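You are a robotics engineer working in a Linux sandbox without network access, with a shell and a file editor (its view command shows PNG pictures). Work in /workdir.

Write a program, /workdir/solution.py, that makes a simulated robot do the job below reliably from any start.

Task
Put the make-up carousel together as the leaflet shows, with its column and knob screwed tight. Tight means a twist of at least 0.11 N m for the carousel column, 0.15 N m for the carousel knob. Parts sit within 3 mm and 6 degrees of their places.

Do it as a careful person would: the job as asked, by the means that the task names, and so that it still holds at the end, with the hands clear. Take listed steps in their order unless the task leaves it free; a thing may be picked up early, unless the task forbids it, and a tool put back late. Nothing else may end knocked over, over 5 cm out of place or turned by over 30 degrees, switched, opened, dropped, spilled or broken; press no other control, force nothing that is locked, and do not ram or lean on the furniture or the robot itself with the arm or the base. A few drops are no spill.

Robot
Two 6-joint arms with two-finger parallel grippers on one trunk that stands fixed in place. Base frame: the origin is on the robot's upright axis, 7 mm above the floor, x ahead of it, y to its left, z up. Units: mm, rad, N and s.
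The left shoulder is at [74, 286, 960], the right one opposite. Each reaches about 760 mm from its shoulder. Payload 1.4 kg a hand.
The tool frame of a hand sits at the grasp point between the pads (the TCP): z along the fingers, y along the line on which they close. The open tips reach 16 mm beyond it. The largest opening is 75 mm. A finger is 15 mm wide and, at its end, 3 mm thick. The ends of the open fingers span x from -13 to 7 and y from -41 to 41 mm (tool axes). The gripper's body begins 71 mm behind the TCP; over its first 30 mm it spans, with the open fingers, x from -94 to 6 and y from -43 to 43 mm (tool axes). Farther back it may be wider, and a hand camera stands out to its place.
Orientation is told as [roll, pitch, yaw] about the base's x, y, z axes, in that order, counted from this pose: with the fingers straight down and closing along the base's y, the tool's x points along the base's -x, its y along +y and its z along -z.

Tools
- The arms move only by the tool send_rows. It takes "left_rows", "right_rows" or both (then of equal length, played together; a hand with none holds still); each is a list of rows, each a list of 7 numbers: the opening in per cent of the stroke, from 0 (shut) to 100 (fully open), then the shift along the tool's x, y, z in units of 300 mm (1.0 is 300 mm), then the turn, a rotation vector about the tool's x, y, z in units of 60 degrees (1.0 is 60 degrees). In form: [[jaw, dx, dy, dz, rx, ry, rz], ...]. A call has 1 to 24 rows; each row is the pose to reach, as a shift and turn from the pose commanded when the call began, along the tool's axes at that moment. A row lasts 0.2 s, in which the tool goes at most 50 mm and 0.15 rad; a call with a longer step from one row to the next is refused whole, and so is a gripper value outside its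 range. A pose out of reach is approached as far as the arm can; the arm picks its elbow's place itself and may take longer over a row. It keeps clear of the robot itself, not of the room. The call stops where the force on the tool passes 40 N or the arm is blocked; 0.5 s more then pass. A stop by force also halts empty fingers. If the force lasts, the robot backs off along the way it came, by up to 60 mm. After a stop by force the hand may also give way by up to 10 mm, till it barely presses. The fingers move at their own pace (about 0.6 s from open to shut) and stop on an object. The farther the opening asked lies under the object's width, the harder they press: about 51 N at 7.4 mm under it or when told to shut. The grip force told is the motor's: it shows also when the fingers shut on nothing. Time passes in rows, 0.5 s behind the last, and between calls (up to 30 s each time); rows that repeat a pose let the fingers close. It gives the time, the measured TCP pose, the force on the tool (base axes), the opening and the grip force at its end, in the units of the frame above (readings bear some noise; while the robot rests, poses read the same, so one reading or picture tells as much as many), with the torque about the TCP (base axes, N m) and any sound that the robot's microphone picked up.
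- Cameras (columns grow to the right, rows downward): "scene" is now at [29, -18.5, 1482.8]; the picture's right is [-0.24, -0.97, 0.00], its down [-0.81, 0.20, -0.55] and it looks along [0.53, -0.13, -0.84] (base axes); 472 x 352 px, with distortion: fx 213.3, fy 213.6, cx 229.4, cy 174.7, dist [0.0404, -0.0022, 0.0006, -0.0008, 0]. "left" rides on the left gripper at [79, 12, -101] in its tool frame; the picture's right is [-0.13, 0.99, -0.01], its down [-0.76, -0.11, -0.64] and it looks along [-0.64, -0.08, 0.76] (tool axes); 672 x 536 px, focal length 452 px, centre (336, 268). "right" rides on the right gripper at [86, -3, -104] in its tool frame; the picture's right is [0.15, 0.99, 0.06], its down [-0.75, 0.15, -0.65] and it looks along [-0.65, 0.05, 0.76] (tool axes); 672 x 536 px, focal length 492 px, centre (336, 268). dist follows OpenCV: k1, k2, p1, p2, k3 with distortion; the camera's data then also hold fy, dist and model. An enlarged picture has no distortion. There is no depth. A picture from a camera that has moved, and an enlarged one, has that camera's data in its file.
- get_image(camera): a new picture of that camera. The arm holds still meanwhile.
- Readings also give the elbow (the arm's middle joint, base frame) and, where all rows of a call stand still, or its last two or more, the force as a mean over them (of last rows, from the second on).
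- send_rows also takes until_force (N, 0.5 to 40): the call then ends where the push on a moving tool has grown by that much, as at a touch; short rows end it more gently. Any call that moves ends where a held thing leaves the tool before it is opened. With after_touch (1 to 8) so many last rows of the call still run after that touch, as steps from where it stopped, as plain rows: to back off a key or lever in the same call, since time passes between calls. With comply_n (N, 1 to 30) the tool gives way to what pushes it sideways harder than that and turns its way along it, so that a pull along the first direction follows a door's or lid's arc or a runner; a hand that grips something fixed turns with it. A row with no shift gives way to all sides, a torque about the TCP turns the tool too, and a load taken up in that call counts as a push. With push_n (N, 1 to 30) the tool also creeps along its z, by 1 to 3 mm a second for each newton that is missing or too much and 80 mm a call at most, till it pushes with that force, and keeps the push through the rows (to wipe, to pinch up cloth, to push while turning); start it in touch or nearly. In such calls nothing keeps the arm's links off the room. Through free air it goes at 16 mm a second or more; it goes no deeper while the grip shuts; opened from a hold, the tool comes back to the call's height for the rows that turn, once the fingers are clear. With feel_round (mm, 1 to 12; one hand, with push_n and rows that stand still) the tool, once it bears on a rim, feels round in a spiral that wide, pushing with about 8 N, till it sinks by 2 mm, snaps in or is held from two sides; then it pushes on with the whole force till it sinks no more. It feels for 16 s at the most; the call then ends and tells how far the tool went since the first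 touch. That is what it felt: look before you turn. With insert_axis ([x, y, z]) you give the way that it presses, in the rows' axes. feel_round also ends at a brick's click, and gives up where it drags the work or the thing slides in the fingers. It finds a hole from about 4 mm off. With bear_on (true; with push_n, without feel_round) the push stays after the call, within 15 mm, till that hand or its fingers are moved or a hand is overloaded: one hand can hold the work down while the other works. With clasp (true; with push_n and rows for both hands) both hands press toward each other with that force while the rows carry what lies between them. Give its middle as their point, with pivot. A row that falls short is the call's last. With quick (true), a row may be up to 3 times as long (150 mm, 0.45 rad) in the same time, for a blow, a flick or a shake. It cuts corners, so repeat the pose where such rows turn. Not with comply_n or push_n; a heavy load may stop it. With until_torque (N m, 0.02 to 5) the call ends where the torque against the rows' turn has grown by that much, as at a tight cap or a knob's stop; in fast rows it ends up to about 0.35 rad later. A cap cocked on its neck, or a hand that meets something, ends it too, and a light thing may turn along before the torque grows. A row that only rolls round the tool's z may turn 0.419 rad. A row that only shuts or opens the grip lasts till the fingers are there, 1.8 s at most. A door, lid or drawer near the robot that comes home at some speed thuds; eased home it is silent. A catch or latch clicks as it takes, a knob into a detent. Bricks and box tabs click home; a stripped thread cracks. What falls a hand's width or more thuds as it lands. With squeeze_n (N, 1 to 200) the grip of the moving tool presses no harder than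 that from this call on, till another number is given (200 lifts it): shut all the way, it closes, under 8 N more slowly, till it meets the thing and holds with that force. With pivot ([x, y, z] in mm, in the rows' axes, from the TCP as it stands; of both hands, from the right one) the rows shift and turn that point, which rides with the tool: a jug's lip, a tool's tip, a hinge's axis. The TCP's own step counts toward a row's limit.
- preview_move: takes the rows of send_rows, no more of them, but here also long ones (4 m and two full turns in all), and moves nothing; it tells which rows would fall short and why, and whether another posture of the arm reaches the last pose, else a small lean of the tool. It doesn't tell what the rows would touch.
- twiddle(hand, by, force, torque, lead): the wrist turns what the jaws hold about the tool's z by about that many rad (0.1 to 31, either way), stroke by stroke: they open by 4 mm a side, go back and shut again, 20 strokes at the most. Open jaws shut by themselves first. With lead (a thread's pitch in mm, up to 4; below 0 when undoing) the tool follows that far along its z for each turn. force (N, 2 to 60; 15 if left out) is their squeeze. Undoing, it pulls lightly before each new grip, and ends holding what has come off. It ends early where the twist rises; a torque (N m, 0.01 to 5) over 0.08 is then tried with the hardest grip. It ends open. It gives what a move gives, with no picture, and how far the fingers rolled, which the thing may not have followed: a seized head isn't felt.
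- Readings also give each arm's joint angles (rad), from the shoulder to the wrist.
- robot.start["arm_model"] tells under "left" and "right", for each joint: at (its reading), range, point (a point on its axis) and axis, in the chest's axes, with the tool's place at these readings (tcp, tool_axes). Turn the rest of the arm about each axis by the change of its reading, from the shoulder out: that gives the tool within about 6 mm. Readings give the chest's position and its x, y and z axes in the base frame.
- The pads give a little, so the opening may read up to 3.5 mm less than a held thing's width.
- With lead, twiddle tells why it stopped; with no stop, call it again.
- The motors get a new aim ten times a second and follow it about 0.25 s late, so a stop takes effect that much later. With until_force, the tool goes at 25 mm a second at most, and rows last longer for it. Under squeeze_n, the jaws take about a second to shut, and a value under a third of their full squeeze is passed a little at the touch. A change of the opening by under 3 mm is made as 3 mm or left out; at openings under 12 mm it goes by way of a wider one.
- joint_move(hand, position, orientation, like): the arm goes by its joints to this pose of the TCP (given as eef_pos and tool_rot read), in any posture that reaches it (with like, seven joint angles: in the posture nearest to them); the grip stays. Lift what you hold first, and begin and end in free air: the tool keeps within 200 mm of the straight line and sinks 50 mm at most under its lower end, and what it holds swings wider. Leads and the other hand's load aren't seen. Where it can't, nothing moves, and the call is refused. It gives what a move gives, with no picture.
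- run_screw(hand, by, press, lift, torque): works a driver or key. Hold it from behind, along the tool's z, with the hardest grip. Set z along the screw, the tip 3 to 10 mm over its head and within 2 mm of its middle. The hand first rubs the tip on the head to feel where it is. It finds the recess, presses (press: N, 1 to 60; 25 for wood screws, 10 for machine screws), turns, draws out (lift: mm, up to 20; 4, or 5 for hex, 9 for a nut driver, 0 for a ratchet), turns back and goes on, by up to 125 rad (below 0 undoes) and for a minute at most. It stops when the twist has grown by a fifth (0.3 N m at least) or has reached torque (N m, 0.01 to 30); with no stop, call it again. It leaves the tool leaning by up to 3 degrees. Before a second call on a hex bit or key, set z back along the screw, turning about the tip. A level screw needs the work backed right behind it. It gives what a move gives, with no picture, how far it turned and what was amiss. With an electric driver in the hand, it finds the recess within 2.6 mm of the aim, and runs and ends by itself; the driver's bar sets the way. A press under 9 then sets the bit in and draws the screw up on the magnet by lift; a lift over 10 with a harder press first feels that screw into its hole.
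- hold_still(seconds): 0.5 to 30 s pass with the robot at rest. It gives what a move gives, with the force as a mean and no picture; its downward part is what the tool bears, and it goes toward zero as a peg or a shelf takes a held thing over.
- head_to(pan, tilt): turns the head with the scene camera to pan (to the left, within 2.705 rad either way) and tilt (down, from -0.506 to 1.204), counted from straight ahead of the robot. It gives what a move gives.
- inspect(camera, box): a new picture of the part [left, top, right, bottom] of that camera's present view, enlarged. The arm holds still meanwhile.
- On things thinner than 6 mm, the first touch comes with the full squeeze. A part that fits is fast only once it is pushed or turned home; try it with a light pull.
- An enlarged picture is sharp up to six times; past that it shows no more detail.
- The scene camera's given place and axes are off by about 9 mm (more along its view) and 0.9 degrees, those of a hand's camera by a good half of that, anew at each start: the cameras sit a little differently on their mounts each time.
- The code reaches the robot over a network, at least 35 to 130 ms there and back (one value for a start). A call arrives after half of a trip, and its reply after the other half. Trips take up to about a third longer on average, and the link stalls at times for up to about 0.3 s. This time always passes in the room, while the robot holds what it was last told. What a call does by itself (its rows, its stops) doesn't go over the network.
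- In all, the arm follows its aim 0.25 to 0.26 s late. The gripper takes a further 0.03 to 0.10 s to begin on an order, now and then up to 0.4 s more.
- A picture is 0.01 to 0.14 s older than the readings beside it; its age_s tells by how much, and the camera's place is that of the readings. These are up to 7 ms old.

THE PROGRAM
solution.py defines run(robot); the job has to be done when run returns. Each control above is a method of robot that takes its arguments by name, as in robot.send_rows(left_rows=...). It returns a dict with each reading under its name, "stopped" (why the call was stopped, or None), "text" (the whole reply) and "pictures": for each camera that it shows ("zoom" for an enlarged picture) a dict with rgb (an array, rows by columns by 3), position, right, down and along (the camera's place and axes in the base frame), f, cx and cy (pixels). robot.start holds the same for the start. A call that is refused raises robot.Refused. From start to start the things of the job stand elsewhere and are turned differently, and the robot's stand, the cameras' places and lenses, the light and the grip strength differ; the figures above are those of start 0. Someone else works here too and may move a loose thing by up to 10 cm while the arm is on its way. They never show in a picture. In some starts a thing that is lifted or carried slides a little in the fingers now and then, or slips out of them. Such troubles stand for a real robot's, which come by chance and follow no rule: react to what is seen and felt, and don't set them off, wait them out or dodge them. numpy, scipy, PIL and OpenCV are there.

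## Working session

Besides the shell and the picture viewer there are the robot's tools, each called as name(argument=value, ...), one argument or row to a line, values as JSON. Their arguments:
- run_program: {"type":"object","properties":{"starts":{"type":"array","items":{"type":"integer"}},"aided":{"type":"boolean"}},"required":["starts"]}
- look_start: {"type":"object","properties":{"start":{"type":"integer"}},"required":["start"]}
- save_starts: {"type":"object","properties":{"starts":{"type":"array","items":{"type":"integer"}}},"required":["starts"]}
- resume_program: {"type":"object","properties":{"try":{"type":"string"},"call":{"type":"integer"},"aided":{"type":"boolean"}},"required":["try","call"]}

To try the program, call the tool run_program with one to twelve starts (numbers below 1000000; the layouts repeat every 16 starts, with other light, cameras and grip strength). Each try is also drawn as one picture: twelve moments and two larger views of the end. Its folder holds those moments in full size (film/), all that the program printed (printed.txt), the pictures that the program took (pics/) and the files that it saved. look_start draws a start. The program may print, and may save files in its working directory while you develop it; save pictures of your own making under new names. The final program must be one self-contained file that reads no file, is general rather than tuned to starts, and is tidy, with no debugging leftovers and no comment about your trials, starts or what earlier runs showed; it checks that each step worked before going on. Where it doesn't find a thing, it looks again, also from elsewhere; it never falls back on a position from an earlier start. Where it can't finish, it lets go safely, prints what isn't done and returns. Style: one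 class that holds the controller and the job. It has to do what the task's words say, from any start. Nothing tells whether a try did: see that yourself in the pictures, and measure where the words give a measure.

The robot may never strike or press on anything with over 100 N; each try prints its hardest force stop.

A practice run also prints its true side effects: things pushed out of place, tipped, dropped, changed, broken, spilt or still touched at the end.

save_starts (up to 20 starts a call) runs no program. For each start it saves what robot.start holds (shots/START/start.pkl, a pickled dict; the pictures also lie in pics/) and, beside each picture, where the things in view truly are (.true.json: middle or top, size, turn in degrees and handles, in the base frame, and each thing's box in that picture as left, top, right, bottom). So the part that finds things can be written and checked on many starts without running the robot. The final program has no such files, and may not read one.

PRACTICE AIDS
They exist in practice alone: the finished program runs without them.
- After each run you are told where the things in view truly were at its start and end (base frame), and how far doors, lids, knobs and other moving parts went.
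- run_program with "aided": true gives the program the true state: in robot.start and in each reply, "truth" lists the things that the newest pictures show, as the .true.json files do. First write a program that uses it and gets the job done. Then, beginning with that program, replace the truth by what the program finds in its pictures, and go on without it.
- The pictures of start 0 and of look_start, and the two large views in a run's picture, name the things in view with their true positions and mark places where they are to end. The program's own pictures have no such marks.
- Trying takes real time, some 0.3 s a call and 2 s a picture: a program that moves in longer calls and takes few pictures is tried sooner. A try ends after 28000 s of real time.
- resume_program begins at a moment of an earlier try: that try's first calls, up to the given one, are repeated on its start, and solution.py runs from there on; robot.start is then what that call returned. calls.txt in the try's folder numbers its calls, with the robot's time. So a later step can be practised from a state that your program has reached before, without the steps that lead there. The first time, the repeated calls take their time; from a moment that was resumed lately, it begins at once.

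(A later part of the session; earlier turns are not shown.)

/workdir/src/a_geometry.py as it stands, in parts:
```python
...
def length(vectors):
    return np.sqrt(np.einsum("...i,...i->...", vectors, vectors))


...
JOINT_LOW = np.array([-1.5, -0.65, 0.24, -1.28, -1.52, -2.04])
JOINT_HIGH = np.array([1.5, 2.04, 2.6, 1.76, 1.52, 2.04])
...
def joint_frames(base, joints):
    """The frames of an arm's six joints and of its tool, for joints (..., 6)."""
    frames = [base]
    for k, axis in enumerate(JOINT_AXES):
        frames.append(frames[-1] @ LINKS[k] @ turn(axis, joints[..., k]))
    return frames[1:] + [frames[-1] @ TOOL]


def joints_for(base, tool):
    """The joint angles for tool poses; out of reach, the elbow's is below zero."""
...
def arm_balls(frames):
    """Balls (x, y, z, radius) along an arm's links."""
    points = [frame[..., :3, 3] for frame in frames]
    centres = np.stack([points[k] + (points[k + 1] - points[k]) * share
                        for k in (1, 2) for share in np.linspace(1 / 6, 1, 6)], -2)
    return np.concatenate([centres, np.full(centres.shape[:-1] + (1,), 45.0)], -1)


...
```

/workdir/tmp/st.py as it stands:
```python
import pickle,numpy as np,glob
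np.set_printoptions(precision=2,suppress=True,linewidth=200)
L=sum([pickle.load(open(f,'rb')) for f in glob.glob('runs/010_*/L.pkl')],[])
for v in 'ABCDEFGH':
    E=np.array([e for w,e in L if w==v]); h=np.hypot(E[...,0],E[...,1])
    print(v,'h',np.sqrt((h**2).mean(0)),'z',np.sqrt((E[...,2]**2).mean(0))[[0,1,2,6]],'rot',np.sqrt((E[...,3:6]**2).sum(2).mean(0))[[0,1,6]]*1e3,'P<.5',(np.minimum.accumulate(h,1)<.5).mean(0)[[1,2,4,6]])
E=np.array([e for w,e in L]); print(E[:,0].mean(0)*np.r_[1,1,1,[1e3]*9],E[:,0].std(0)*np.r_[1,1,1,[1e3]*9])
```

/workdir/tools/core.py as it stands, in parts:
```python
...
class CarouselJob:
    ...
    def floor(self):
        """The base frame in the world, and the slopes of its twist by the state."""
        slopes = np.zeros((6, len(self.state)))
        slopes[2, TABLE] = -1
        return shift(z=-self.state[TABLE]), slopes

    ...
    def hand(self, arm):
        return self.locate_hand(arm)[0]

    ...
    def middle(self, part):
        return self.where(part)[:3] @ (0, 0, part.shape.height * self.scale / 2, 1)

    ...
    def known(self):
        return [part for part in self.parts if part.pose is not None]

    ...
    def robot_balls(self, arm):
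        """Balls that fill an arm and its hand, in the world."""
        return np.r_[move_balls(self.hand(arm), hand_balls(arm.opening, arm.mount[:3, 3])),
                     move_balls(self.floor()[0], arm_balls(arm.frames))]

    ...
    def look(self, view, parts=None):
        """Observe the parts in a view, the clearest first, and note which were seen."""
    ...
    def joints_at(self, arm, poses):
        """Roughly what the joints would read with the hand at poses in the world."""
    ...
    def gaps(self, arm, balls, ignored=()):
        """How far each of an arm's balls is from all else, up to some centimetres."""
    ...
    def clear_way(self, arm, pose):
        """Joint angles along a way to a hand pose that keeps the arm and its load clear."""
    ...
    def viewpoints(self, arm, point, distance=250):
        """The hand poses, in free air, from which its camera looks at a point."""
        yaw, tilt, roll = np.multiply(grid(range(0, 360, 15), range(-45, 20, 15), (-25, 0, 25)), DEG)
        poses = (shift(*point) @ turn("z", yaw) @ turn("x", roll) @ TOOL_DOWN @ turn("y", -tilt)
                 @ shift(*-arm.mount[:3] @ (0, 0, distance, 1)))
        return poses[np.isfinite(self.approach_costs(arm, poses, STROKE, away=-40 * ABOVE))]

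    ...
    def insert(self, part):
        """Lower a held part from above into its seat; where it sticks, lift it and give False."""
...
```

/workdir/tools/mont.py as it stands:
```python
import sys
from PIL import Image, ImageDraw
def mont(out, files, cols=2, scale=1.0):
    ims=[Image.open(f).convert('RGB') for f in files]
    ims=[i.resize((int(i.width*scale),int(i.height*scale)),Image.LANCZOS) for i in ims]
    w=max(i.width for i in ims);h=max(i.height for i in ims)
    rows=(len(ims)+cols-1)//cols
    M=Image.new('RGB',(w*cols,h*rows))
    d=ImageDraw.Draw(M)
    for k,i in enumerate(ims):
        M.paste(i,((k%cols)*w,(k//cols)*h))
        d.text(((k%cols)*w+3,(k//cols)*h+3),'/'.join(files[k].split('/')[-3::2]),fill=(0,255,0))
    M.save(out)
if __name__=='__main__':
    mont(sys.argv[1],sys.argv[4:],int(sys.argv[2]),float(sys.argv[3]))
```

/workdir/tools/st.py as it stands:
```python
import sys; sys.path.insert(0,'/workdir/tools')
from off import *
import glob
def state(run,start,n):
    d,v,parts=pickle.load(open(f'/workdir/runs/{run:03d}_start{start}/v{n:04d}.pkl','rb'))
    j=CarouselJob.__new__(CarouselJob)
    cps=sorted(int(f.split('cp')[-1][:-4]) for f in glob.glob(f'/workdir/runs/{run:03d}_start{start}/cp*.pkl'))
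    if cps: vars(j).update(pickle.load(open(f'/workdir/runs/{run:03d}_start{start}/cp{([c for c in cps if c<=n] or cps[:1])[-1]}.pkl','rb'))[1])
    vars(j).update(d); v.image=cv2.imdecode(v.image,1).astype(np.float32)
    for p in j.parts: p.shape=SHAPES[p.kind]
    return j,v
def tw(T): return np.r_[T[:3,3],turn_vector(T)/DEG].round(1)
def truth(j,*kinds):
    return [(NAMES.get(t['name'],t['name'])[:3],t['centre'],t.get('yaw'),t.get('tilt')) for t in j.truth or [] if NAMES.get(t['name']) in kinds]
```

```bash
cd /workdir && cat > tmp/w1.py <<'E'
import sys; sys.path.insert(0,'tools')
from st import *
j,v=state(21,8,11); j.look(v)
arm=j.arms[0]
self=j
points = sorted((self.middle(part) for part in self.known() if part.kind != "divider"),key=lambda point: length(point[:2] - arm.base[:2, 3]))
poses = np.vstack([self.viewpoints(arm, point, 280) for point in points[:5]])
print(len(poses), arm.joints)
b=j.robot_balls(arm); g=j.gaps(arm,b); print(g.min(), b[g.argmin()], len(b))
rng=np.random.default_rng(0)
for p in poses[rng.choice(len(poses),12)]:
    J=j.joints_at(arm,p); fr=joint_frames(j.floor()[0]@arm.base,J); b=arm_balls(fr); g=j.gaps(arm,b)
    try: j.clear_way(arm,p); ok=1
    except RuntimeError: ok=0
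    print(ok,J,g.min().round(),b[g.argmin()])
E
python tmp/w1.py; grep -n "def arm_balls" -A14 src/a_geometry.py
```

```text
505 [-0.14  0.38  1.55  1.2   0.   -0.14]
115.17665427526293 [ 96.02 294.94 262.92  45.  ] 115
1 [-0.66  0.65  1.22  1.06  0.2   0.52] 79.0 [159.36 222.59 362.61  45.  ]
1 [-0.22  0.29  1.82  0.57 -0.47  1.51] 112.0 [ 91.96 292.87 264.19  45.  ]
1 [0.37 0.89 0.83 1.59 0.44 0.3 ] 143.0 [110.39 319.71 249.87  45.  ]
1 [0.22 0.55 1.5  1.18 0.46 0.14] 131.0 [102.06 309.55 259.51  45.  ]
1 [-0.31  0.22  1.89  0.85 -0.15 -0.92] 109.0 [ 88.15 291.06 265.03  45.  ]
1 [-0.12  0.6   1.24  1.57 -0.3  -0.8 ] 118.0 [104.5  294.61 258.41  45.  ]
1 [-0.07  0.12  1.89  1.01 -0.2  -1.21] 115.0 [ 85.41 298.12 265.74  45.  ]
1 [0.51 0.79 1.03 1.69 0.37 0.27] 146.0 [104.72 325.01 253.06  45.  ]
1 [-0.44  0.39  1.83  0.97 -0.83  0.81] 102.0 [122.97 270.09 344.36  45.  ]
0 [-1.11  0.69  1.24  0.97 -0.59  1.09] -8.0 [160.24  95.82 410.77  45.  ]
1 [-0.27  0.45  1.58  0.84 -0.58  1.16] 110.0 [ 97.59 289.44 261.74  45.  ]
1 [-0.7   0.54  1.54  0.56 -0.06 -1.36] 73.0 [179.29 199.86 448.5   45.  ]
261:def arm_balls(frames):
262-    """Balls (x, y, z, radius) along an arm's links."""
263-    points = [frame[..., :3, 3] for frame in frames]
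264-    centres = np.stack([points[k] + (points[k + 1] - points[k]) * share
265-                        for k in (1, 2) for share in np.linspace(1 / 6, 1, 6)], -2)
266-    return np.concatenate([centres, np.full(centres.shape[:-1] + (1,), 45.0)], -1)
267-
268-
269-def backed_off(hand, away):
270-    """Hand poses, drawn away by (up, back): square to their line of closing, and along the fingers."""
271-    closing = hand[..., :3, 1]
272-    out = hand.copy()
273-    out[..., :3, 3] += away[0] * unit(UP - closing * closing[..., 2:]) - away[1] * hand[..., :3, 2]
274-    return out
275-
```

```bash
cd /workdir && cat tools/lg.sh tools/ov.sh tools/ed.py; tools/lg.sh 021 1 895 935 | cut -c1-170 | head -50
```

```text
#!/bin/sh
# lg.sh run start from to [exclude]
awk -v a=$3 -v b=$4 '$1>=a && $1<=b' /workdir/runs/$1_start$2/log.txt | grep -v -E "${5:-xxxx}" | sed -E 's/^ *([0-9]+) +[0-9]+ +/\1 /; s/  +/ /g; s/\[ /[/g; s/\[2,2,.*\]//; s/RuntimeError//' | cut -c1-130
#!/bin/bash
# ov.sh run start cols scale calls...
d=/workdir/runs/$1_start$2; c=$3; s=$4; shift 4; f=""; for n in "$@"; do f="$f $d/o$(printf %04d $n).jpg"; done; python /workdir/tools/mont.py /workdir/tmp/a.png $c $s $f
"""tiny edit helper: sub(file, old, new)"""
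import glob
def sub(old,new,count=1):
    hits=[f for f in glob.glob('/workdir/src/[a-z]_*.py') if old in open(f).read()]
    assert len(hits)==1,(len(hits),old[:80])
    s=open(hits[0]).read(); assert count==0 or s.count(old)==count,(s.count(old),old[:80])
    open(hits[0],'w').write(s.replace(old,new))
def redef(name,new):
    """replace a whole function/method by name"""
    import re
    for f in glob.glob('/workdir/src/[a-z]_*.py'):
        L=open(f).read().split('\n')
        for i,l in enumerate(L):
            m=re.match(r'( *)def '+name+r'\(',l)
            if m and len(m.group(1))<=4:
                ind=len(m.group(1)); j=i+1
                while j<len(L) and (not L[j].strip() or len(L[j])-len(L[j].lstrip())>ind): j+=1
                if new.strip():
                    while not L[j-1].strip(): j-=1
                L[i:j]=new.strip('\n').split('\n') if new.strip() else []
                open(f,'w').write('\n'.join(L)); return
    raise KeyError(name)
902 look r 1.2 low62 div64 div68 div56 div50 div58 col60 kno69 cup62 cup59
902 check_seat column right
902 offset sits [0.3 -0.1 1. -0.1 -0.1 -0. ]
902 CHECKPOINT screw ('column',) True cpu 61
902 lay_on upper tier
902 take upper tier #2
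902 pick upper tier view #2
902 reach_for right upper tier [-41.7 65.4 24.4] 19.23
905 look r 4.3 upp64(2.2,0d) cup64
907 settled 0 [0.5 0.1 1.5] 0.1d lag [1. -1. -3.] room 0.29
908 look r 1.0 upp60 cup61
912 settled 3 [1.2 0. -1.4] 0.7d lag [-1. -0. -1.] room 0.35
913 jaw 8.4 36.5
913 RAISE ('the fingers missed the upper tier')
913 PRINT Trouble: the fingers missed the upper tier.
913 recover
913 withdraw right
916 survey
923 look H low68 div68 div76 div61 div68 div62 div73 col69 upp73(6.7,2d) kno56 cup66 cup69 cup76 hol58(1.3,0d)
923 lay_on upper tier
923 take upper tier #2
923 pick upper tier view #2
923 reach_for right upper tier [-41.7 65.4 24.4] 19.24
925 look r 3.3 upp63(1.5,0d) cup68
927 settled 0 [-0.6 -0.3 2.5] 0.3d lag [2. 1. -4.] room 0.35
928 look r 0.6 upp60 cup63
929 settled 0 [1.3 -0.7 0.7] 0.1d lag [1. 2. -4.] room 0.36
930 jaw 6.9 44.0
930 RAISE ('the fingers missed the upper tier')
930 PRINT Trouble: the fingers missed the upper tier.
930 recover
930 withdraw right
933 survey
```

```bash
cd /workdir && tools/lg.sh 021 2 135 295 'settled|offset|insert|check_seat|let_go|bring_over' | cut -c1-190 | grep -v 'look H  div\*' | head -70
```

```text
138 look r 0.4 foo61 rin70 cup61 cup56
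138 CHECKPOINT lay_on ('ring',) True cpu 13
138 lay_on lower tier
138 take lower tier #4
138 tow lower tier
138 reach_for right lower tier [-30.8 -53.2 20.4] 0
140 look r 1.1 low67
141 jaw 0.0 40.3
144 look r 0.2 low54
147 jaw 0.0 40.5
150 jaw 0.0 40.1
151 survey
158 look H foo51(25.5,1d) rin68 low63(33.5,8d) div83 div79 div70 div69 div69 div69 col67 upp76 kno53 cup72 cup70 cup67 hol51
158 pick lower tier view #2
158 reach_for right lower tier [-7.5 -4.3 22.5] 66.85
160 look r 0.1 low69
164 look r 0.3 low62
166 jaw 51.3 26.2
168 look r 1.6 low*?52 cup65
170 look r 0.4 foo75 rin79 low*?62 col74
171 look H low*73
174 look r 0.5 foo70 rin77 low*?59
175 look H low*74
189 look r 0.3 low67 col55 cup61 cup57 cup64
189 CHECKPOINT lay_on ('lower tier',) True cpu 16
189 lay_on divider
189 take divider #6
189 pick divider view #2
189 reach_for right divider [1.5 -0. 43.4] 14.33
191 look r 1.1 div74 div63 div70 div64 div74 div70 upp68 kno60 hol47
195 look r 0.5 div79 div62 div66 div63 div79 div71 upp74 kno58 hol51
197 jaw 1.9 52.1
199 look r 1.7 div72 div64 div70 div*65 div73 div67 upp74 kno60 hol47
201 look r 0.2 low70 div*63 cup54
202 look H div*83(1.4,1d) low70
206 look r 1.1 low69 div*59 cup48(4.1,18d)
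207 look H div*82 low67
223 look r 0.3 low70 div59
223 CHECKPOINT lay_on ('divider',) True cpu 18
223 lay_on divider
223 take divider #5
223 pick divider view #2
223 reach_for right divider [1.5 -0. 43.4] 14.32
225 look r 1.1 div80 div72 div77 div60 div69 upp71 hol51
228 look r 0.8 div71 div67 div64 div69 upp75 hol51
230 jaw 1.9 52.5
232 look r 0.4 div82 div68 div72 div*58 div67 upp74 hol52
235 look r 0.3 low71 div69 div*60
236 look H div*?0 low72
242 look r 0.4 low67 div60 div*61
243 look H div*?0 low77
259 look r 0.0 low69 div62 div59
259 CHECKPOINT lay_on ('divider',) True cpu 20
259 lay_on divider
259 take divider #4
259 pick divider view #2
259 reach_for right divider [1.5 -0. 43.4] 14.32
262 look r 2.0 div68 div71 div70 div69 upp71 kno63 hol53
266 look r 0.3 div67 div64 div64 upp71 kno60 hol51
268 jaw 2.3 22.9
270 look r 0.6 div*69 div!32 div!9 div!25 upp75 kno57 hol!36
272 look r 1.4 low70 div*65 div60 div!22 kno67 hol42(6.0,0d)
273 look H div*76 low78
275 look r 0.6 low69 div*63 div62 kno69 hol46
276 look H div*81 low77
290 look r 0.6 low68 div67 div59 div!20 upp70 kno72 hol44
290 CHECKPOINT lay_on ('divider',) True cpu 22
290 lay_on divider
290 take divider #3
290 pick divider view #2
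```

```bash
cd /workdir && tools/ov.sh 021 2 2 0.6 262 266 270 293; cp tmp/a.png tmp/b.png; tools/ov.sh 021 1 2 0.6 908 928; tools/lg.sh 021 2 259 270; sed -n 262,271p runs/021_start2/calls.txt | cut -c1-250
```

```text
259 look r 0.0 low69 div62 div59
259 check_seat divider right 0
259 offset sits [0. -0. -0.4 0.2 -0. 0.3]
259 CHECKPOINT lay_on ('divider',) True cpu 20
259 lay_on divider
259 take divider #4
259 pick divider view #2
259 reach_for right divider [1.5 -0. 43.4] 14.32
262 look r 2.0 div68 div71 div70 div69 upp71 kno63 hol53
265 settled 1 [1.4 -0.1 1. ] 0.4d lag [-2. -1. -3.] room 0.58
266 look r 0.3 div67 div64 div64 upp71 kno60 hol51
267 settled 0 [-0.1 -0.7 0.6] 0.2d lag [-2. -1. -3.] room 0.66
268 jaw 2.3 22.9
270 look r 0.6 div*69 div!32 div!9 div!25 upp75 kno57 hol!36
270 bring_over divider #4 50.90
262 352.1 s get_image
263 353.5 s send_rows
264 354.9 s send_rows
265 355.7 s send_rows
266 355.9 s get_image
267 357.3 s send_rows
268 359.0 s send_rows
269 361.0 s send_rows
270 361.1 s get_image
271 364.2 s send_rows
```

View /workdir/tmp/b.png

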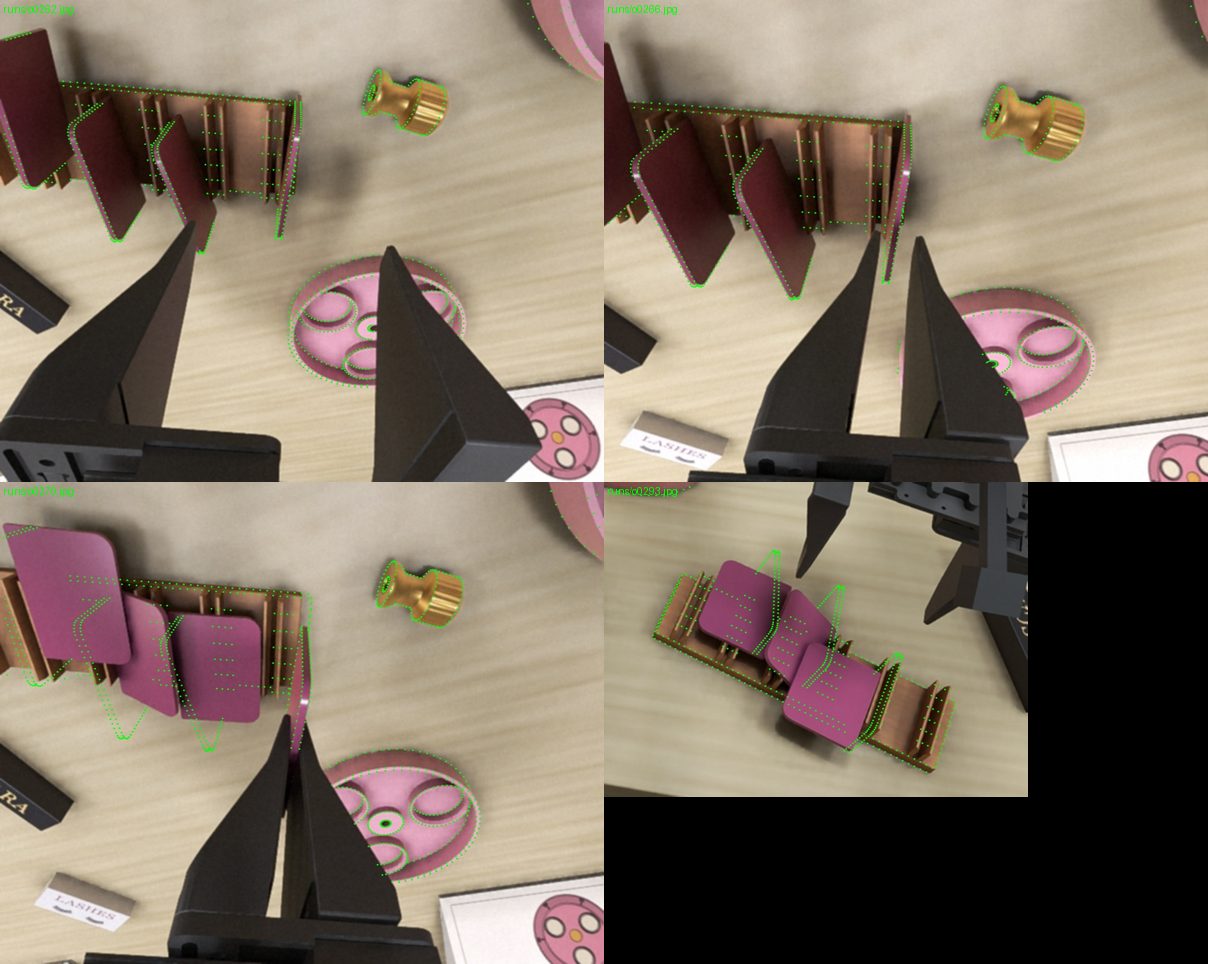

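View /workdir/tmp/a.png

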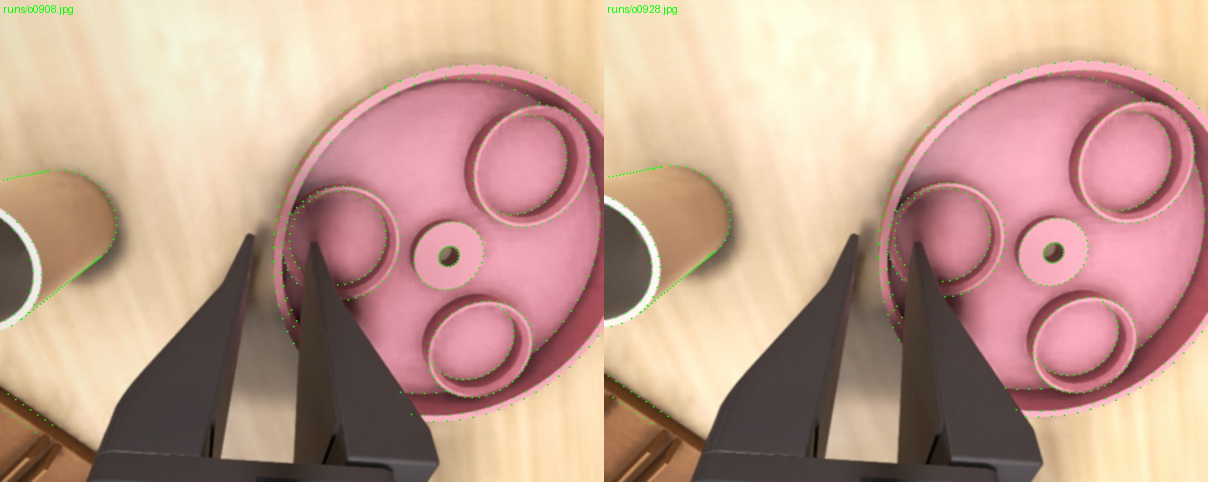

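```bash
cd /workdir && sed -n 225,260p src/a_geometry.py; sed -n 275,510p src/a_geometry.py
```

```text
    return twists


def base_error(joints, twist):
    """The twist by which an arm's base seems off at a posture, and its slopes by the full twist."""
    shoulder, _, wrist = (frame[:3, 3] for frame in joint_frames(np.eye(4), joints)[1:4])
    outward = unit(wrist - shoulder)
    stretch = np.r_[outward, np.cross(wrist, outward)]
    slack = ELBOW_SLACK * (UPPER_ARM + FOREARM) / 2 * np.sin(max(joints[2], 0) / 2)
    asked = stretch @ twist
    shown = slopes = np.eye(6)
    if abs(asked) > slack:
        shown = np.eye(6) * slack / abs(asked)
        slopes = shown - shown @ np.outer(twist, stretch) / asked
    # The first joint's offset already stands for the full turn about the upright axis.
    upright = np.diag([0, 0, 0, 0, 0, 1])
    return (shown - upright) @ twist, slopes - upright


def hand_balls(opening, camera):
    """Balls (x, y, z, radius) that fill the hand, in tool axes."""
    balls = []
    for z, thickness, back, count in (
            (14.4, 3.2, -6.5, 4), (11, 3.7, -10, 4), (7, 4.4, -13, 4), (2.5, 5.2, -17.5, 4),
            (-3, 6.1, -22, 4), (-9, 7.2, -28, 4), (-16, 9.5, -34, 4), (-24, 12.8, -41, 4),
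            (-34, 17, -52, 3), (-46, 22, -78, 4), (-62, 34, -94, 4)):
        radius = thickness / 2
        for x, side in zip(*grid(np.linspace(6.5 - radius, back + radius, count), (1, -1))):
            balls.append((x, side * (opening / 2 + radius), z, radius))
    balls += [(x, y, -73, 23) for x, y in zip(*grid((-76, -43, -11), (-29, 0, 29)))]
    balls += [(-44, 0, -108, 33), (-44, 0, -135, 36), (-44, 0, -167, 42)]
    balls += [(x, camera[1] * x / 80, -124, 11) for x in (0, 20, 40, 60)]
    balls += [(camera[0] + 5, camera[1], camera[2] - 18, 18)]
    return np.array(balls, float)




def lean_costs(hands):
    """How awkward hand poses are for leaning, above all along their line of closing."""
    return 1 + hands[..., 2, 2] + 4 * hands[..., 2, 1] ** 2


def move_balls(pose, balls):
    centres = apply(pose, balls[:, :3])
    return np.concatenate([centres, np.broadcast_to(balls[:, 3:], centres.shape[:-1] + (1,))], -1)


# ---------------------------------------------------------------- the parts

def segment_edge(start, end, spacing=3.0):
    """Edge points (x, y, z, direction) along a straight edge."""
    start, end = np.array(start, float), np.array(end, float)
    count = max(2, int(length(end - start) / spacing))
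    share = (np.arange(count)[:, None] + 0.5) / count
    return np.c_[start + share * (end - start), np.tile(unit(end - start), (count, 1))]


def circle_edge(radius, z, x=0.0):
    """Edge points (x, y, z, direction) along a level circle."""
    a = np.linspace(0, 2 * np.pi, int(9 * np.sqrt(radius)), endpoint=False)
    return np.c_[x + radius * np.cos(a), radius * np.sin(a), z + 0 * a,
                 -np.sin(a), np.cos(a), 0 * a]


def all_round(edges, fold):
    """The edge points, repeated evenly round the z axis."""
    both = np.vstack(edges).reshape(-1, 3)
    return apply(spins(fold), both).reshape(-1, 6)


def outline(shape, eye, marked):
    """A part's edge points (x, y, z, direction) for an eye in its own frame."""
    edges = [shape.edges if marked else shape.edges[shape.marks:]]
    bearing, distance = np.arctan2(eye[1], eye[0]), np.hypot(eye[0], eye[1])
    for r0, z0, r1, z1 in shape.walls:
        cosine = (r0 + (eye[2] - z0) * (r1 - r0) / (z1 - z0)) / distance
        if abs(cosine) < 1:
            for a in bearing + np.arccos(cosine) * np.array([1, -1]):
                edges.append(segment_edge((r0 * np.cos(a), r0 * np.sin(a), z0),
                                          (r1 * np.cos(a), r1 * np.sin(a), z1), 2))
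    return np.vstack(edges)


def in_boxes(shape, points):
    """The points (n, 3) in the frame of each of a part's boxes: (boxes, n, 3)."""
    return points @ turn("z", shape.boxes[:, 0])[:, :3, :3]


def distance_to(shape, points):
    """Signed distance of points (n, 3) from a part, in its own frame."""
    distance = np.full(len(points), np.inf)
    for x, y, inner, outer, bottom, top in shape.tubes:
        radius = np.hypot(points[:, 0] - x, points[:, 1] - y)
        across = np.maximum(radius - outer, inner - radius) if inner else radius - outer
        along = np.maximum(points[:, 2] - top, bottom - points[:, 2])
        distance = np.minimum(distance, np.where(
            (across > 0) & (along > 0), np.hypot(across, along), np.maximum(across, along)))
    for box, local in zip(shape.boxes, in_boxes(shape, points)):
        beyond = np.maximum(box[1:4] - local, local - box[4:])
        distance = np.minimum(distance,
                              length(np.maximum(beyond, 0)) + np.minimum(beyond.max(1), 0))
    return distance


def hidden_by_part(shape, points, eye, margin):
    """Which of the points a part, grown by margin, hides from the eye."""
    hidden = np.zeros(len(points), bool)
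    rays = eye - points + 1e-9
    for x, y, inner, outer, bottom, top in shape.tubes:
        ends = (np.array([[bottom - margin], [top + margin]]) - points[:, 2]) / rays[:, 2]
        first, last = np.sort(np.clip(ends, 0, 1), axis=0)
        start, flat = points[:, :2] - (x, y), rays[:, :2]
        nearest = np.clip(-(start * flat).sum(1) / (flat * flat).sum(1), first, last)
        radii = length(start + np.array([first, last, nearest])[..., None] * flat)
        hidden |= (last > first) & (radii[2] < outer + margin) & (radii.max(0) > inner - margin)
    if len(shape.boxes):
        start, way = in_boxes(shape, points), in_boxes(shape, rays) + 1e-9
        low = (shape.boxes[:, None, 1:4] - margin - start) / way
        high = (shape.boxes[:, None, 4:] + margin - start) / way
        first = np.maximum(np.minimum(low, high).max(2), 0)
        hidden |= (first < np.minimum(np.maximum(low, high).min(2), 1)).any(0)
    return hidden


def hidden_by_balls(balls, points, eye):
    """Which of the points lie behind one of the balls, seen from the eye."""
    rays, centres = points - eye, balls[:, :3] - eye
    along = unit(rays) @ centres.T
    missed = length(centres) ** 2 - along ** 2
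    return ((missed < (balls[:, 3] * 1.1 + 1.5) ** 2) & (along > 30)
            & (along < length(rays)[:, None])).any(1)


def make_shape(colour, tubes=(), boxes=(), circles=(), walls=(), marks=(), fold=1):
    """A part at scale 1, standing on its origin.

    Its body is made of tubes (x, y, inner and outer radius, bottom, top) and of
    boxes (yaw, low corner, high corner). Its outline is made of circles (radius,
    z), of the flanks of round walls (radius and z at both ends), and of marks:
    edges that come fold times round the axis and tell how it is turned.
    """
    tubes, boxes = np.reshape(tubes, (-1, 6)), np.reshape(boxes, (-1, 7))
    marks = all_round(marks, fold) if len(marks) else np.zeros((0, 6))
    edges = np.vstack([marks] + [circle_edge(*circle) for circle in circles])
    radius, height = length(edges[:, :2]).max(), max([*tubes[:, 5], *boxes[:, 6]])
    shape = Record(colour=colour, tubes=tubes, boxes=boxes, edges=edges, marks=len(marks),
                   walls=walls, fold=fold, radius=radius, height=height)
    points = np.random.default_rng(0).uniform((-radius, -radius, 0), (radius, radius, height),
                                              (4000, 3))
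    shape.inside = points[distance_to(shape, points) < -0.5][:60]
    shape.pieces = [np.vstack([circle_edge(outer, z)[:, :3] for z in heights]) + (x, y, 0)
                    for x, y, _, outer, *heights in tubes] or [edges[:, :3]]
    return shape


def rib_edges():
    edges = []
    for side, (root, end) in itertools.product((1, -1), ((20, 27), (91, 84))):
        edges.append(segment_edge((root, side * 5.25, 28), (end, side * 5.25, 28), 2.3))
        edges += [segment_edge((end, side * y, 4), (end, side * y, z), 5)
                  for y, z in ((5.15, 28), (1.75, 24))]
    return edges


def divider_edges():
    corners = [(-35, 0), (-35, 44), (-34.2, 47), (-32, 49.2), (-29, 50)]
    corners += [(-x, z) for x, z in corners[::-1]]
    return [segment_edge((a[0], 1.5, a[1]), (b[0], 1.5, b[1]))
            for a, b in zip(corners, corners[1:] + corners[:1])]


def holder_edges():
    edges = [segment_edge(start + (z,), (100, 30, z), 4)
             for start in ((-100, 30), (100, -30)) for z in (0, 8)]
    return edges + [segment_edge((x, -30, 22), (x, 30, 22), 9)
                    for x in np.r_[HOLDER_SLOTS + 1.75, HOLDER_SLOTS + 5.15]]


HOLDER_SLOTS = np.arange(-85, 86, 34)
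SEAT_OFFSET = 47.0
SLOT_OFFSET = 55.5
SEATS = spins(3) @ shift(SEAT_OFFSET, 0, 4)
SLOTS = spins(6) @ shift(SLOT_OFFSET, 0, 4)
SHAPES = {
    "foot": make_shape(
        "pale", tubes=[(0, 0, 0, 72, 0, 8), (0, 0, 0, 66, 8, 14), (0, 0, 0, 8, 13, 45),
                       (0, 0, 0, 5.4, 44, 48)],
        circles=[(72, 0), (72, 8), (66, 14), (5.4, 48)], walls=[(8, 16, 8, 44)]),
    "ring": make_shape(
        "pale", tubes=[(0, 0, 8.5, 24, 0, 11)], circles=[(24, 11), (8.5, 11), (8.5, 0)]),
    "lower tier": make_shape(
        "pink", tubes=[(0, 0, 0, 94, 0, 4), (0, 0, 91, 94, 0, 28), (0, 0, 0, 20, 0, 36),
                       (0, 0, 0, 4, 35, 48)],
        boxes=[(k * 60 * DEG, r, y, 4, r + 7, y + 3.4, 27)
               for k in range(6) for r in (20, 84) for y in (-5.15, 1.75)],
        circles=[(94, 0), (94, 28), (91, 28), (91, 4), (20, 36)], walls=[(4, 37, 4, 46)],
        marks=rib_edges(), fold=6),
    "divider": make_shape(
        "plum", boxes=[(0, -35, -1.5, 0, 35, 1.5, 45), (0, -31, -1.5, 0, 31, 1.5, 50)],
        marks=divider_edges(), fold=2),
    "column": make_shape(
        "gold", tubes=[(0, 0, 0, 15, 0, 6), (0, 0, 0, 12.6, 1, 83), (0, 0, 0, 15, 78, 84),
                       (0, 0, 0, 3.8, 83, 108)],
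        circles=[(15, 0), (15, 6), (15, 78), (15, 84), (4, 0)],
        walls=[(15, 0, 15, 6), (12.8, 7, 12.8, 77), (15, 78, 15, 84), (3.8, 85, 3.8, 107)]),
    "upper tier": make_shape(
        "pink", tubes=[(0, 0, 4.35, 74, 0, 4), (0, 0, 71, 74, 0, 20), (0, 0, 4.35, 15, 0, 10)]
        + [(*seat[:2, 3], 22, 24, 3, 13) for seat in SEATS],
        circles=[(74, 0), (74, 20), (71, 20), (71, 4), (15, 10), (4.35, 10)],
        marks=[circle_edge(24, 13, SEAT_OFFSET), circle_edge(20.6, 4, SEAT_OFFSET)], fold=3),
    "knob": make_shape(
        "gold", tubes=[(0, 0, 0, 12, 0, 3), (0, 0, 0, 8, 1, 41), (0, 0, 0, 13.6, 22, 37)],
        circles=[(12, 0), (13.6, 22), (13.6, 37), (4, 0)],
        walls=[(12, 2.8, 8, 8), (8, 8, 8, 18), (13.65, 22, 13.65, 37)]),
    "cup": make_shape(
        "pale", tubes=[(0, 0, 17.8, 20, 0, 60), (0, 0, 0, 20, 0, 3)],
        circles=[(20, 60), (17.8, 60), (20, 0)], walls=[(20, 0, 20, 60)]),
    "holder": make_shape(
        "wood", boxes=[(0, -100, -30, 0, 100, 30, 8)]
        + [(0, x - 5.15, -30, 7, x + 5.15, 30, 22) for x in HOLDER_SLOTS],
        marks=holder_edges(), fold=2),
}
COUNTS = {"divider": 6, "cup": 3}
# The parts that go on the foot, in the leaflet's order: what carries them, their seats on
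# it, how high over its seat a part meets what guides it, and how far it is screwed down.
PLACES = {
    "ring": Record(on="foot", seats=shift(z=[14]), mouth=34, thread=0),
    "lower tier": Record(on="foot", seats=shift(z=24.5) @ spins(24)[:4], mouth=23, thread=0),
    "divider": Record(on="lower tier", seats=SLOTS, mouth=24, thread=0),
    "column": Record(on="lower tier", seats=shift(z=[36]), mouth=12, thread=5),
    "upper tier": Record(on="lower tier", seats=shift(z=120) @ spins(12)[[1, 3]], mouth=24, thread=0),
    "knob": Record(on="lower tier", seats=shift(z=[130]), mouth=14, thread=6),
    "cup": Record(on="upper tier", seats=SEATS, mouth=9, thread=0),
}


def make_grip(contacts, width, opening, squeeze, pad=(-1.5, 10), fold=24, steepest=(-30, 50),
              costs=0):
    """The ways to take a part.

    The pad's point (tool x and z) comes to one of the contacts, whose y axis is
    the line of closing, turned in fold ways round the part. The hand may lean
    about that line within the steepest tilts, in degrees. The costs rank the
    contacts.
    """
    tilts = np.arange(steepest[0], steepest[1] + 1, 10) * DEG
    return Record(contacts=np.reshape(contacts, (-1, 1, 4, 4)), costs=np.reshape(costs, (-1, 1)),
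                  width=width, opening=opening, squeeze=squeeze, spins=spins(fold),
                  hands=TOOL_DOWN @ turn("y", -tilts) @ shift(-pad[0], 0, -pad[1]))


GRIPS = {
    "foot": make_grip(shift(z=30), 16, 40, 30),
    "ring": make_grip(shift(z=7), 48, 66, 12, pad=(1.5, 12.5), steepest=(-10, 50)),
    "lower tier": make_grip(shift(z=18) @ turn("z", 90 * DEG), 54, 70, 30, fold=6),
    "divider": make_grip(shift([0, -20, 20], 0, 35), 3, 15, 20, fold=2, costs=(0, 0.6, 0.6)),
    "column": make_grip(shift(z=[24, 45, 64, 81]), 27, 46, 25, pad=(0, 9), steepest=(-130, 140),
                        costs=(0.1, 0, 0, 0.3)),
    "upper tier": make_grip(spins(24)[:8, None] @ shift(0, 72.5, 14) @ spins(2), 3, 18, 40,
                            pad=(0, 10), fold=3),
    "knob": make_grip(shift(z=30), 27, 46, 25, pad=(0, 9), steepest=(-130, 140)),
    "cup": make_grip(shift(z=45), 40, 58, 8, steepest=(-130, 140)),
}
# Where the fingertips can drag a part along its x axis, and how far they open to get there.
TOWS = {
    "ring": [(0, 0, 13, 0)],
    "lower tier": [(60, 0, 14, 0)],
    "upper tier": [(x, y, 12, 0) for x in (36, 48) for y in (-16, 0, 16)],
    "column": [(0, 0, 12, 62), (0, 0, 6, 42), (0, 0, 98, 18)],
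    "knob": [(0, 0, 23, 62), (0, 0, 32, 36), (0, 0, 5, 33), (0, 0, 13, 25)],
}
```

```bash
cd /workdir && tools/lg.sh 021 2 40 66 | head -30; echo; tools/lg.sh 021 11 205 256 'offset|insert|check_seat|let_go|bring_over|div\*' | head -30; grep -l "held thing left" runs/01[4-9]*/log.txt
```

```text
45 look H foo66(2.3,0d) rin52(3.5,0d) low68(2.3,0d) div82(3.0,0d) div78(3.2,0d) div71(3.3,0d) div67(3.0,0d) div69(3.4,0d) div69(3.
45 CHECKPOINT prepare () True cpu 8
45 place_foot
45 set_aside knob
45 take knob #24
45 pick knob view #2
45 reach_for right knob [-8.9 0. 27. ] 43.86
47 look r 0.5 low71 col69 kno58 cup71 cup76
50 settled 1 [0.8 0.9 1.2] 0.4d lag [-2. 0. -4.] room 0.66
51 look r 1.2 low71 col82 kno59 cup71
53 settled 1 [-0.5 -0.1 -1.6] 0.1d lag [-2. 1. -2.] room 0.70
54 jaw 25.1 24.4
55 RAISE ('the right arm was stopped: stopped in row 7 (right hand): the held thing left the tool; the commanded pose is now the m
55 PRINT Trouble: the right arm was stopped: stopped in row 7 (right hand): the held thing left the tool; the commanded pose is no
55 recover
55 survey
62 look H foo66 rin53 low68 div83 div79 div71 div69 div68 div69 col67 upp76 cup71 cup71 cup67 hol51
62 place_foot
62 set_aside knob
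62 take knob #24
62 pick knob view #2
62 reach_for right knob [-8.9 0. 27. ] 43.85
64 look r 0.4 low71 col70 kno59 cup73 cup74

205 settled 7 [-0.3 0.4 -1.3] 0.1d lag [4. -5. 10.] room 0.44
217 look l 0.4 low69 div52 div56 div56 div47 upp55 kno66 hol45
217 CHECKPOINT lay_on ('lower tier',) True cpu 19
217 lay_on divider
217 take divider #6
217 pick divider view #2
218 reach_for right divider [-3.2 0. 45.8] 15.51
220 look r 0.4 low52 div62 div70 div57 div70 col69 upp58 cup52 hol!37
223 settled 1 [0.8 -0.8 -0.2] 0.2d lag [-1. 1. -3.] room 0.71
224 look r 0.6 low55 div56 div69 div58 div60 upp58 cup69 hol!33
225 settled 0 [-0.8 0.4 0.7] 0.3d lag [-0. 0. -3.] room 0.80
226 jaw 2.5 24.1
234 settled 2 [-1.1 0.2 -1.4] 0.2d lag [1. 1. -0.] room 0.55
238 settled 1 [0.3 -0.1 0.6] 0.4d lag [0. 1. -2.] room 0.55
253 look r 0.8 low60 div53(1.7,1d) col63 upp55 cup60
253 CHECKPOINT lay_on ('divider',) True cpu 21
253 lay_on divider
253 take divider #5
253 tow divider
253 RAISE ('the divider is out of reach')
253 PRINT Trouble: the divider is out of reach.
253 recover
253 survey
runs/015_start9/log.txt
runs/017_start0/log.txt
runs/017_start11/log.txt
```

```bash
cd /workdir && tools/ov.sh 021 11 2 0.33 9 260; cp tmp/a.png tmp/b.png;  tools/ov.sh 021 11 3 0.42 217 220 228; python tools/mont.py tmp/c.png 1 1 tmp/b.png tmp/a.png; tools/lg.sh 021 11 40 104 'offset|insert|check_seat|let_go|bring_over|settled|reach_for|pick|take|survey' | head -40
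```

```text
40 look r 4.5 foo58(3.4,0d) low51(3.3,0d) col51(3.2,0d) cup60(3.0,0d) cup55(3.0,0d)
47 look H foo68(1.8,0d) rin59(1.6,0d) low67(1.9,0d) div77(1.6,0d) div70(1.6,0d) div68(1.6,0d) div66(1.8,0d) div60(1.5,0d) col69(1.
47 CHECKPOINT prepare () True cpu 10
47 place_foot
47 set_aside ring
50 look r 0.6 rin57 div59 kno68
53 look r 0.2 rin59 div60 kno68
55 jaw 49.5 8.4
57 look r 0.8 rin*49 div60 kno51
57 set_down ring #3
60 look r 0.4 rin*52 div52
67 look r 0.9 rin68 div57
67 set_aside knob
69 look r 0.9 foo65 col64 kno47 cup53
72 look r 0.6 foo61 col69 upp55 kno48 cup57
74 jaw 27.5 21.3
76 look r 0.9 foo61 col69 upp59 kno*52 cup59
76 set_down knob #24
78 look r 1.5 rin78 div51 upp56 kno*51 hol52
85 look r 1.7 rin73 div58 kno48 hol52
87 look r 1.7 foo64 low48 col63 cup59
91 look r 1.5 foo64 low51 col52 cup64
93 jaw 16.5 26.9
95 RAISE ('the right arm fell short')
95 PRINT Trouble: the right arm fell short.
95 recover
96 set_down foot #3
98 look r 0.0 foo*56(11.3,17d)
```

View /workdir/tmp/c.png

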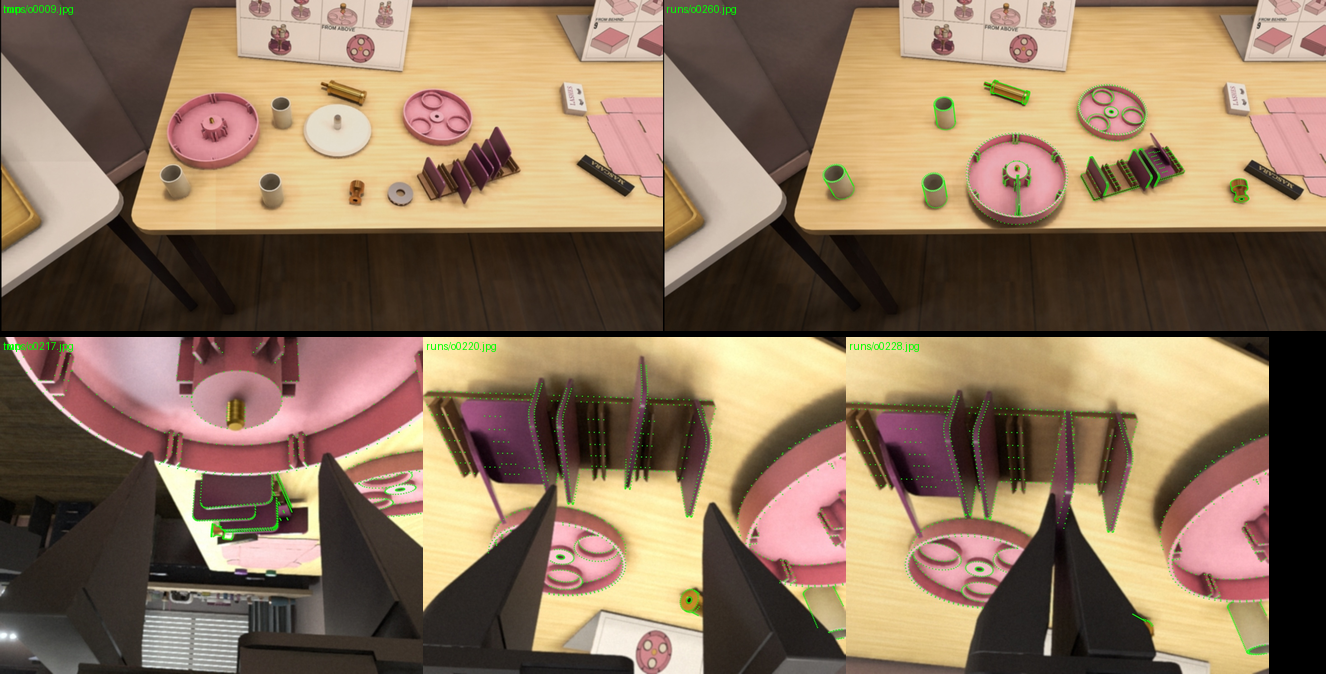

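```bash
cd /workdir && tools/lg.sh 021 11 85 100 | head -20; cat > tmp/w2.py <<'E'
import sys; sys.path.insert(0,'tools')
from st import *
for n in (87,91,98):
    j,v=state(21,11,n); a=j.arms[1]; print(n,a.joints,tw(j.hand(a)),tw(a.read),(a.aim-a.read)[:3,3], joints_for(a.base,a.aim))
print(j.state[a.base_slot], JOINT_LOW,JOINT_HIGH)
E
python tmp/w2.py; grep -n "def within_reach" -A14 src/a_geometry.py;  grep -n "def joint_room" -A8 src/a_geometry.py; sed -n 92,98p runs/021_start11/calls.txt
```

```text
85 look r 1.7 rin73 div58 kno48 hol52
85 take foot #1
85 pick foot view #2
85 reach_for right foot [-6.6 -3.8 37.8] 41.45
87 look r 1.7 foo64 low48 col63 cup59
90 settled 1 [-0.2 -0.2 -0.4] 0.3d lag [-1. 1. -4.] room 0.34
91 look r 1.5 foo64 low51 col52 cup64
92 settled 0 [0.4 0. 0.7] 0.4d lag [-1. 0. -4.] room 0.37
93 jaw 16.5 26.9
95 RAISE ('the right arm fell short')
95 PRINT Trouble: the right arm fell short.
95 recover
96 set_down foot #3
96 bring_over foot #3 65
98 look r 0.0 foo*56(11.3,17d)
87 [ 0.39  1.14  0.47  0.85 -0.12 -0.05] [631.  -33.4 106.3 -36.5 135.9  13. ] [632.9 -43.  844.9 -33.9 138.1  17.3] [-0.55  1.69 -2.79] [ 0.4   1.14  0.48  0.84 -0.12 -0.04]
91 [ 0.39  1.17  0.58  0.72 -0.12 -0.04] [629.5 -30.3  66.5 -36.6 135.6  13.3] [632.1 -41.1 805.5 -33.6 137.9  17.5] [-0.72  0.5  -3.78] [ 0.4   1.17  0.58  0.71 -0.12 -0.03]
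98 [-0.26  1.05  0.74  0.86  0.27  0.47] [ 604.6 -465.    71.7   54.4  137.4  -19.7] [ 609.2 -472.9  808.6   58.1  137.7  -16.1] [20.82 -9.06 30.49] [-0.26  1.02  0.71  0.81  0.29  0.47]
[-9.11 10.94  3.97  0.   -0.01  0.  ] [-1.5  -0.65  0.24 -1.28 -1.52 -2.04] [1.5  2.04 2.6  1.76 1.52 2.04]
199:def within_reach(base, tool):
200-    """A tool pose, or one near it if the joints don't allow that."""
201-    joints = joints_for(base, tool)
202-    joints += max(JOINT_LOW[2] - joints[2], 0) * np.array([0, -0.49, 1, -0.51, 0, 0])
203-    return joint_frames(base, joints.clip(JOINT_LOW, JOINT_HIGH))[-1]
204-
205-
206-def error_twists(frames, joints, directions):
207-    """For each joint, the twists that unit errors give the arm beyond it."""
208-    points = [frame[:3, 3] for frame in frames]
209-    centres = np.array([(points[1] + points[2]) / 2, (points[2] + points[3]) / 2,
210-                        points[4], points[5] + 57 * frames[5][:3, 2]])
211-    width = JOINT_ERRORS.shape[1]
212-    twists = np.zeros((6, 6, JOINT_ERRORS.size + len(BUILD_ERRORS)))
213-    for k, (axis, first) in enumerate(zip(JOINT_AXES, (0, 0, 1, 2, 3, 3))):
194:def joint_room(joints):
195-    """How far the tightest joint is from its limit."""
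196-    return np.minimum(joints - JOINT_LOW, JOINT_HIGH - joints).min(-1)
197-
198-
199-def within_reach(base, tool):
200-    """A tool pose, or one near it if the joints don't allow that."""
201-    joints = joints_for(base, tool)
202-    joints += max(JOINT_LOW[2] - joints[2], 0) * np.array([0, -0.49, 1, -0.51, 0, 0])
92 157.9 s send_rows
93 159.9 s send_rows
94 161.8 s send_rows
95 162.6 s joint_move
96 163.8 s send_rows
97 167.1 s send_rows
98 167.1 s get_image
```

```bash
cd /workdir && for d in runs/021_start1 runs/021_start2 runs/021_start11 runs/017_start*; do echo -n "${d##*/} "; awk '/set_down foot/{f=1} f&&/settled/{print; exit}' $d/log.txt | sed 's/  */ /g'; done | head -16; grep -h -A12 'bring_over lower' runs/017_start*/log.txt | grep settled | sed 's/  */ /g' | head -6; grep -rh -o "[^.]*out of reach[^.]*\." runs/018*/*.txt runs/019*/*.txt | head -3 | cut -c1-400
```

```text
021_start1  123 203 settled 2 [-0.5 -0.2 -2.5] 0.4d lag [22. 12. 30.] room 0.95
021_start2  95 157 settled 1 [ 0. -0.6 -0.1] 0.5d lag [ 3. 6. 10.] room 0.67
021_start11  109 192 settled 10 [-23.2 -2.2 -1.2] 1.6d lag [17. -8. 30.] room 0.01
017_start0  116 193 settled 2 [ 0.1 0.7 -0.7] 0.2d lag [24. 12. 22.] room 1.18
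017_start1  116 184 settled 2 [ 1.3 -0. -0.2] 0.4d lag [18. 10. 26.] room 1.07
017_start10  60 107 settled 1 [-0.6 0.4 1. ] 0.5d lag [13. 12. 17.] room 1.09
017_start11  98 154 settled 1 [0.1 0.3 0.8] 0.2d lag [25. 14. 27.] room 1.19
017_start6  102 136 settled 1 [0.6 0.3 1.2] 0.6d lag [ -8. -24. 43.] room 1.08
017_start9  103 168 settled 1 [-1.7 -2.5 -1. ] 0.5d lag [16. 10. 16.] room 0.93
 160 258 settled 0 [-0.1 -0.8 -0.6] 0.2d lag [ 7. -2. 10.] room 0.48
 163 259 settled 0 [-0.2 -0.3 0.8] 0.1d lag [ 6. -3. 10.] room 0.51
 112 172 settled 2 [-0.4 -0.1 -1.1] 0.2d lag [ 1. -5. 11.] room 0.44
 119 176 settled 4 [-0.3 -0.8 0.6] 0.5d lag [ 1. -4. 5.] room 0.48
 152 219 settled 1 [ 0.3 -1.3 0. ] 0.4d lag [-0. -6. 8.] room 0.26
 157 222 settled 2 [-0.3 -1.2 -0.1] 0.4d lag [ 2. -4. 10.] room 0.28
  54   83  TEXT ['left hand out of reach, approached as far as the arm can: row 1 (row 1: joint 6 at its end (1 is at the shoulder); short by 39.
  61   85  TEXT ['left hand out of reach, approached as far as the arm can: row 1 (row 1: joint 6 at its end (1 is at the shoulder); short by 39.
  64   88  TEXT ['left hand out of reach, approached as far as the arm can: row 3 (row 3: joint 6 at its end (1 is at the shoulder); short by 7.
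```

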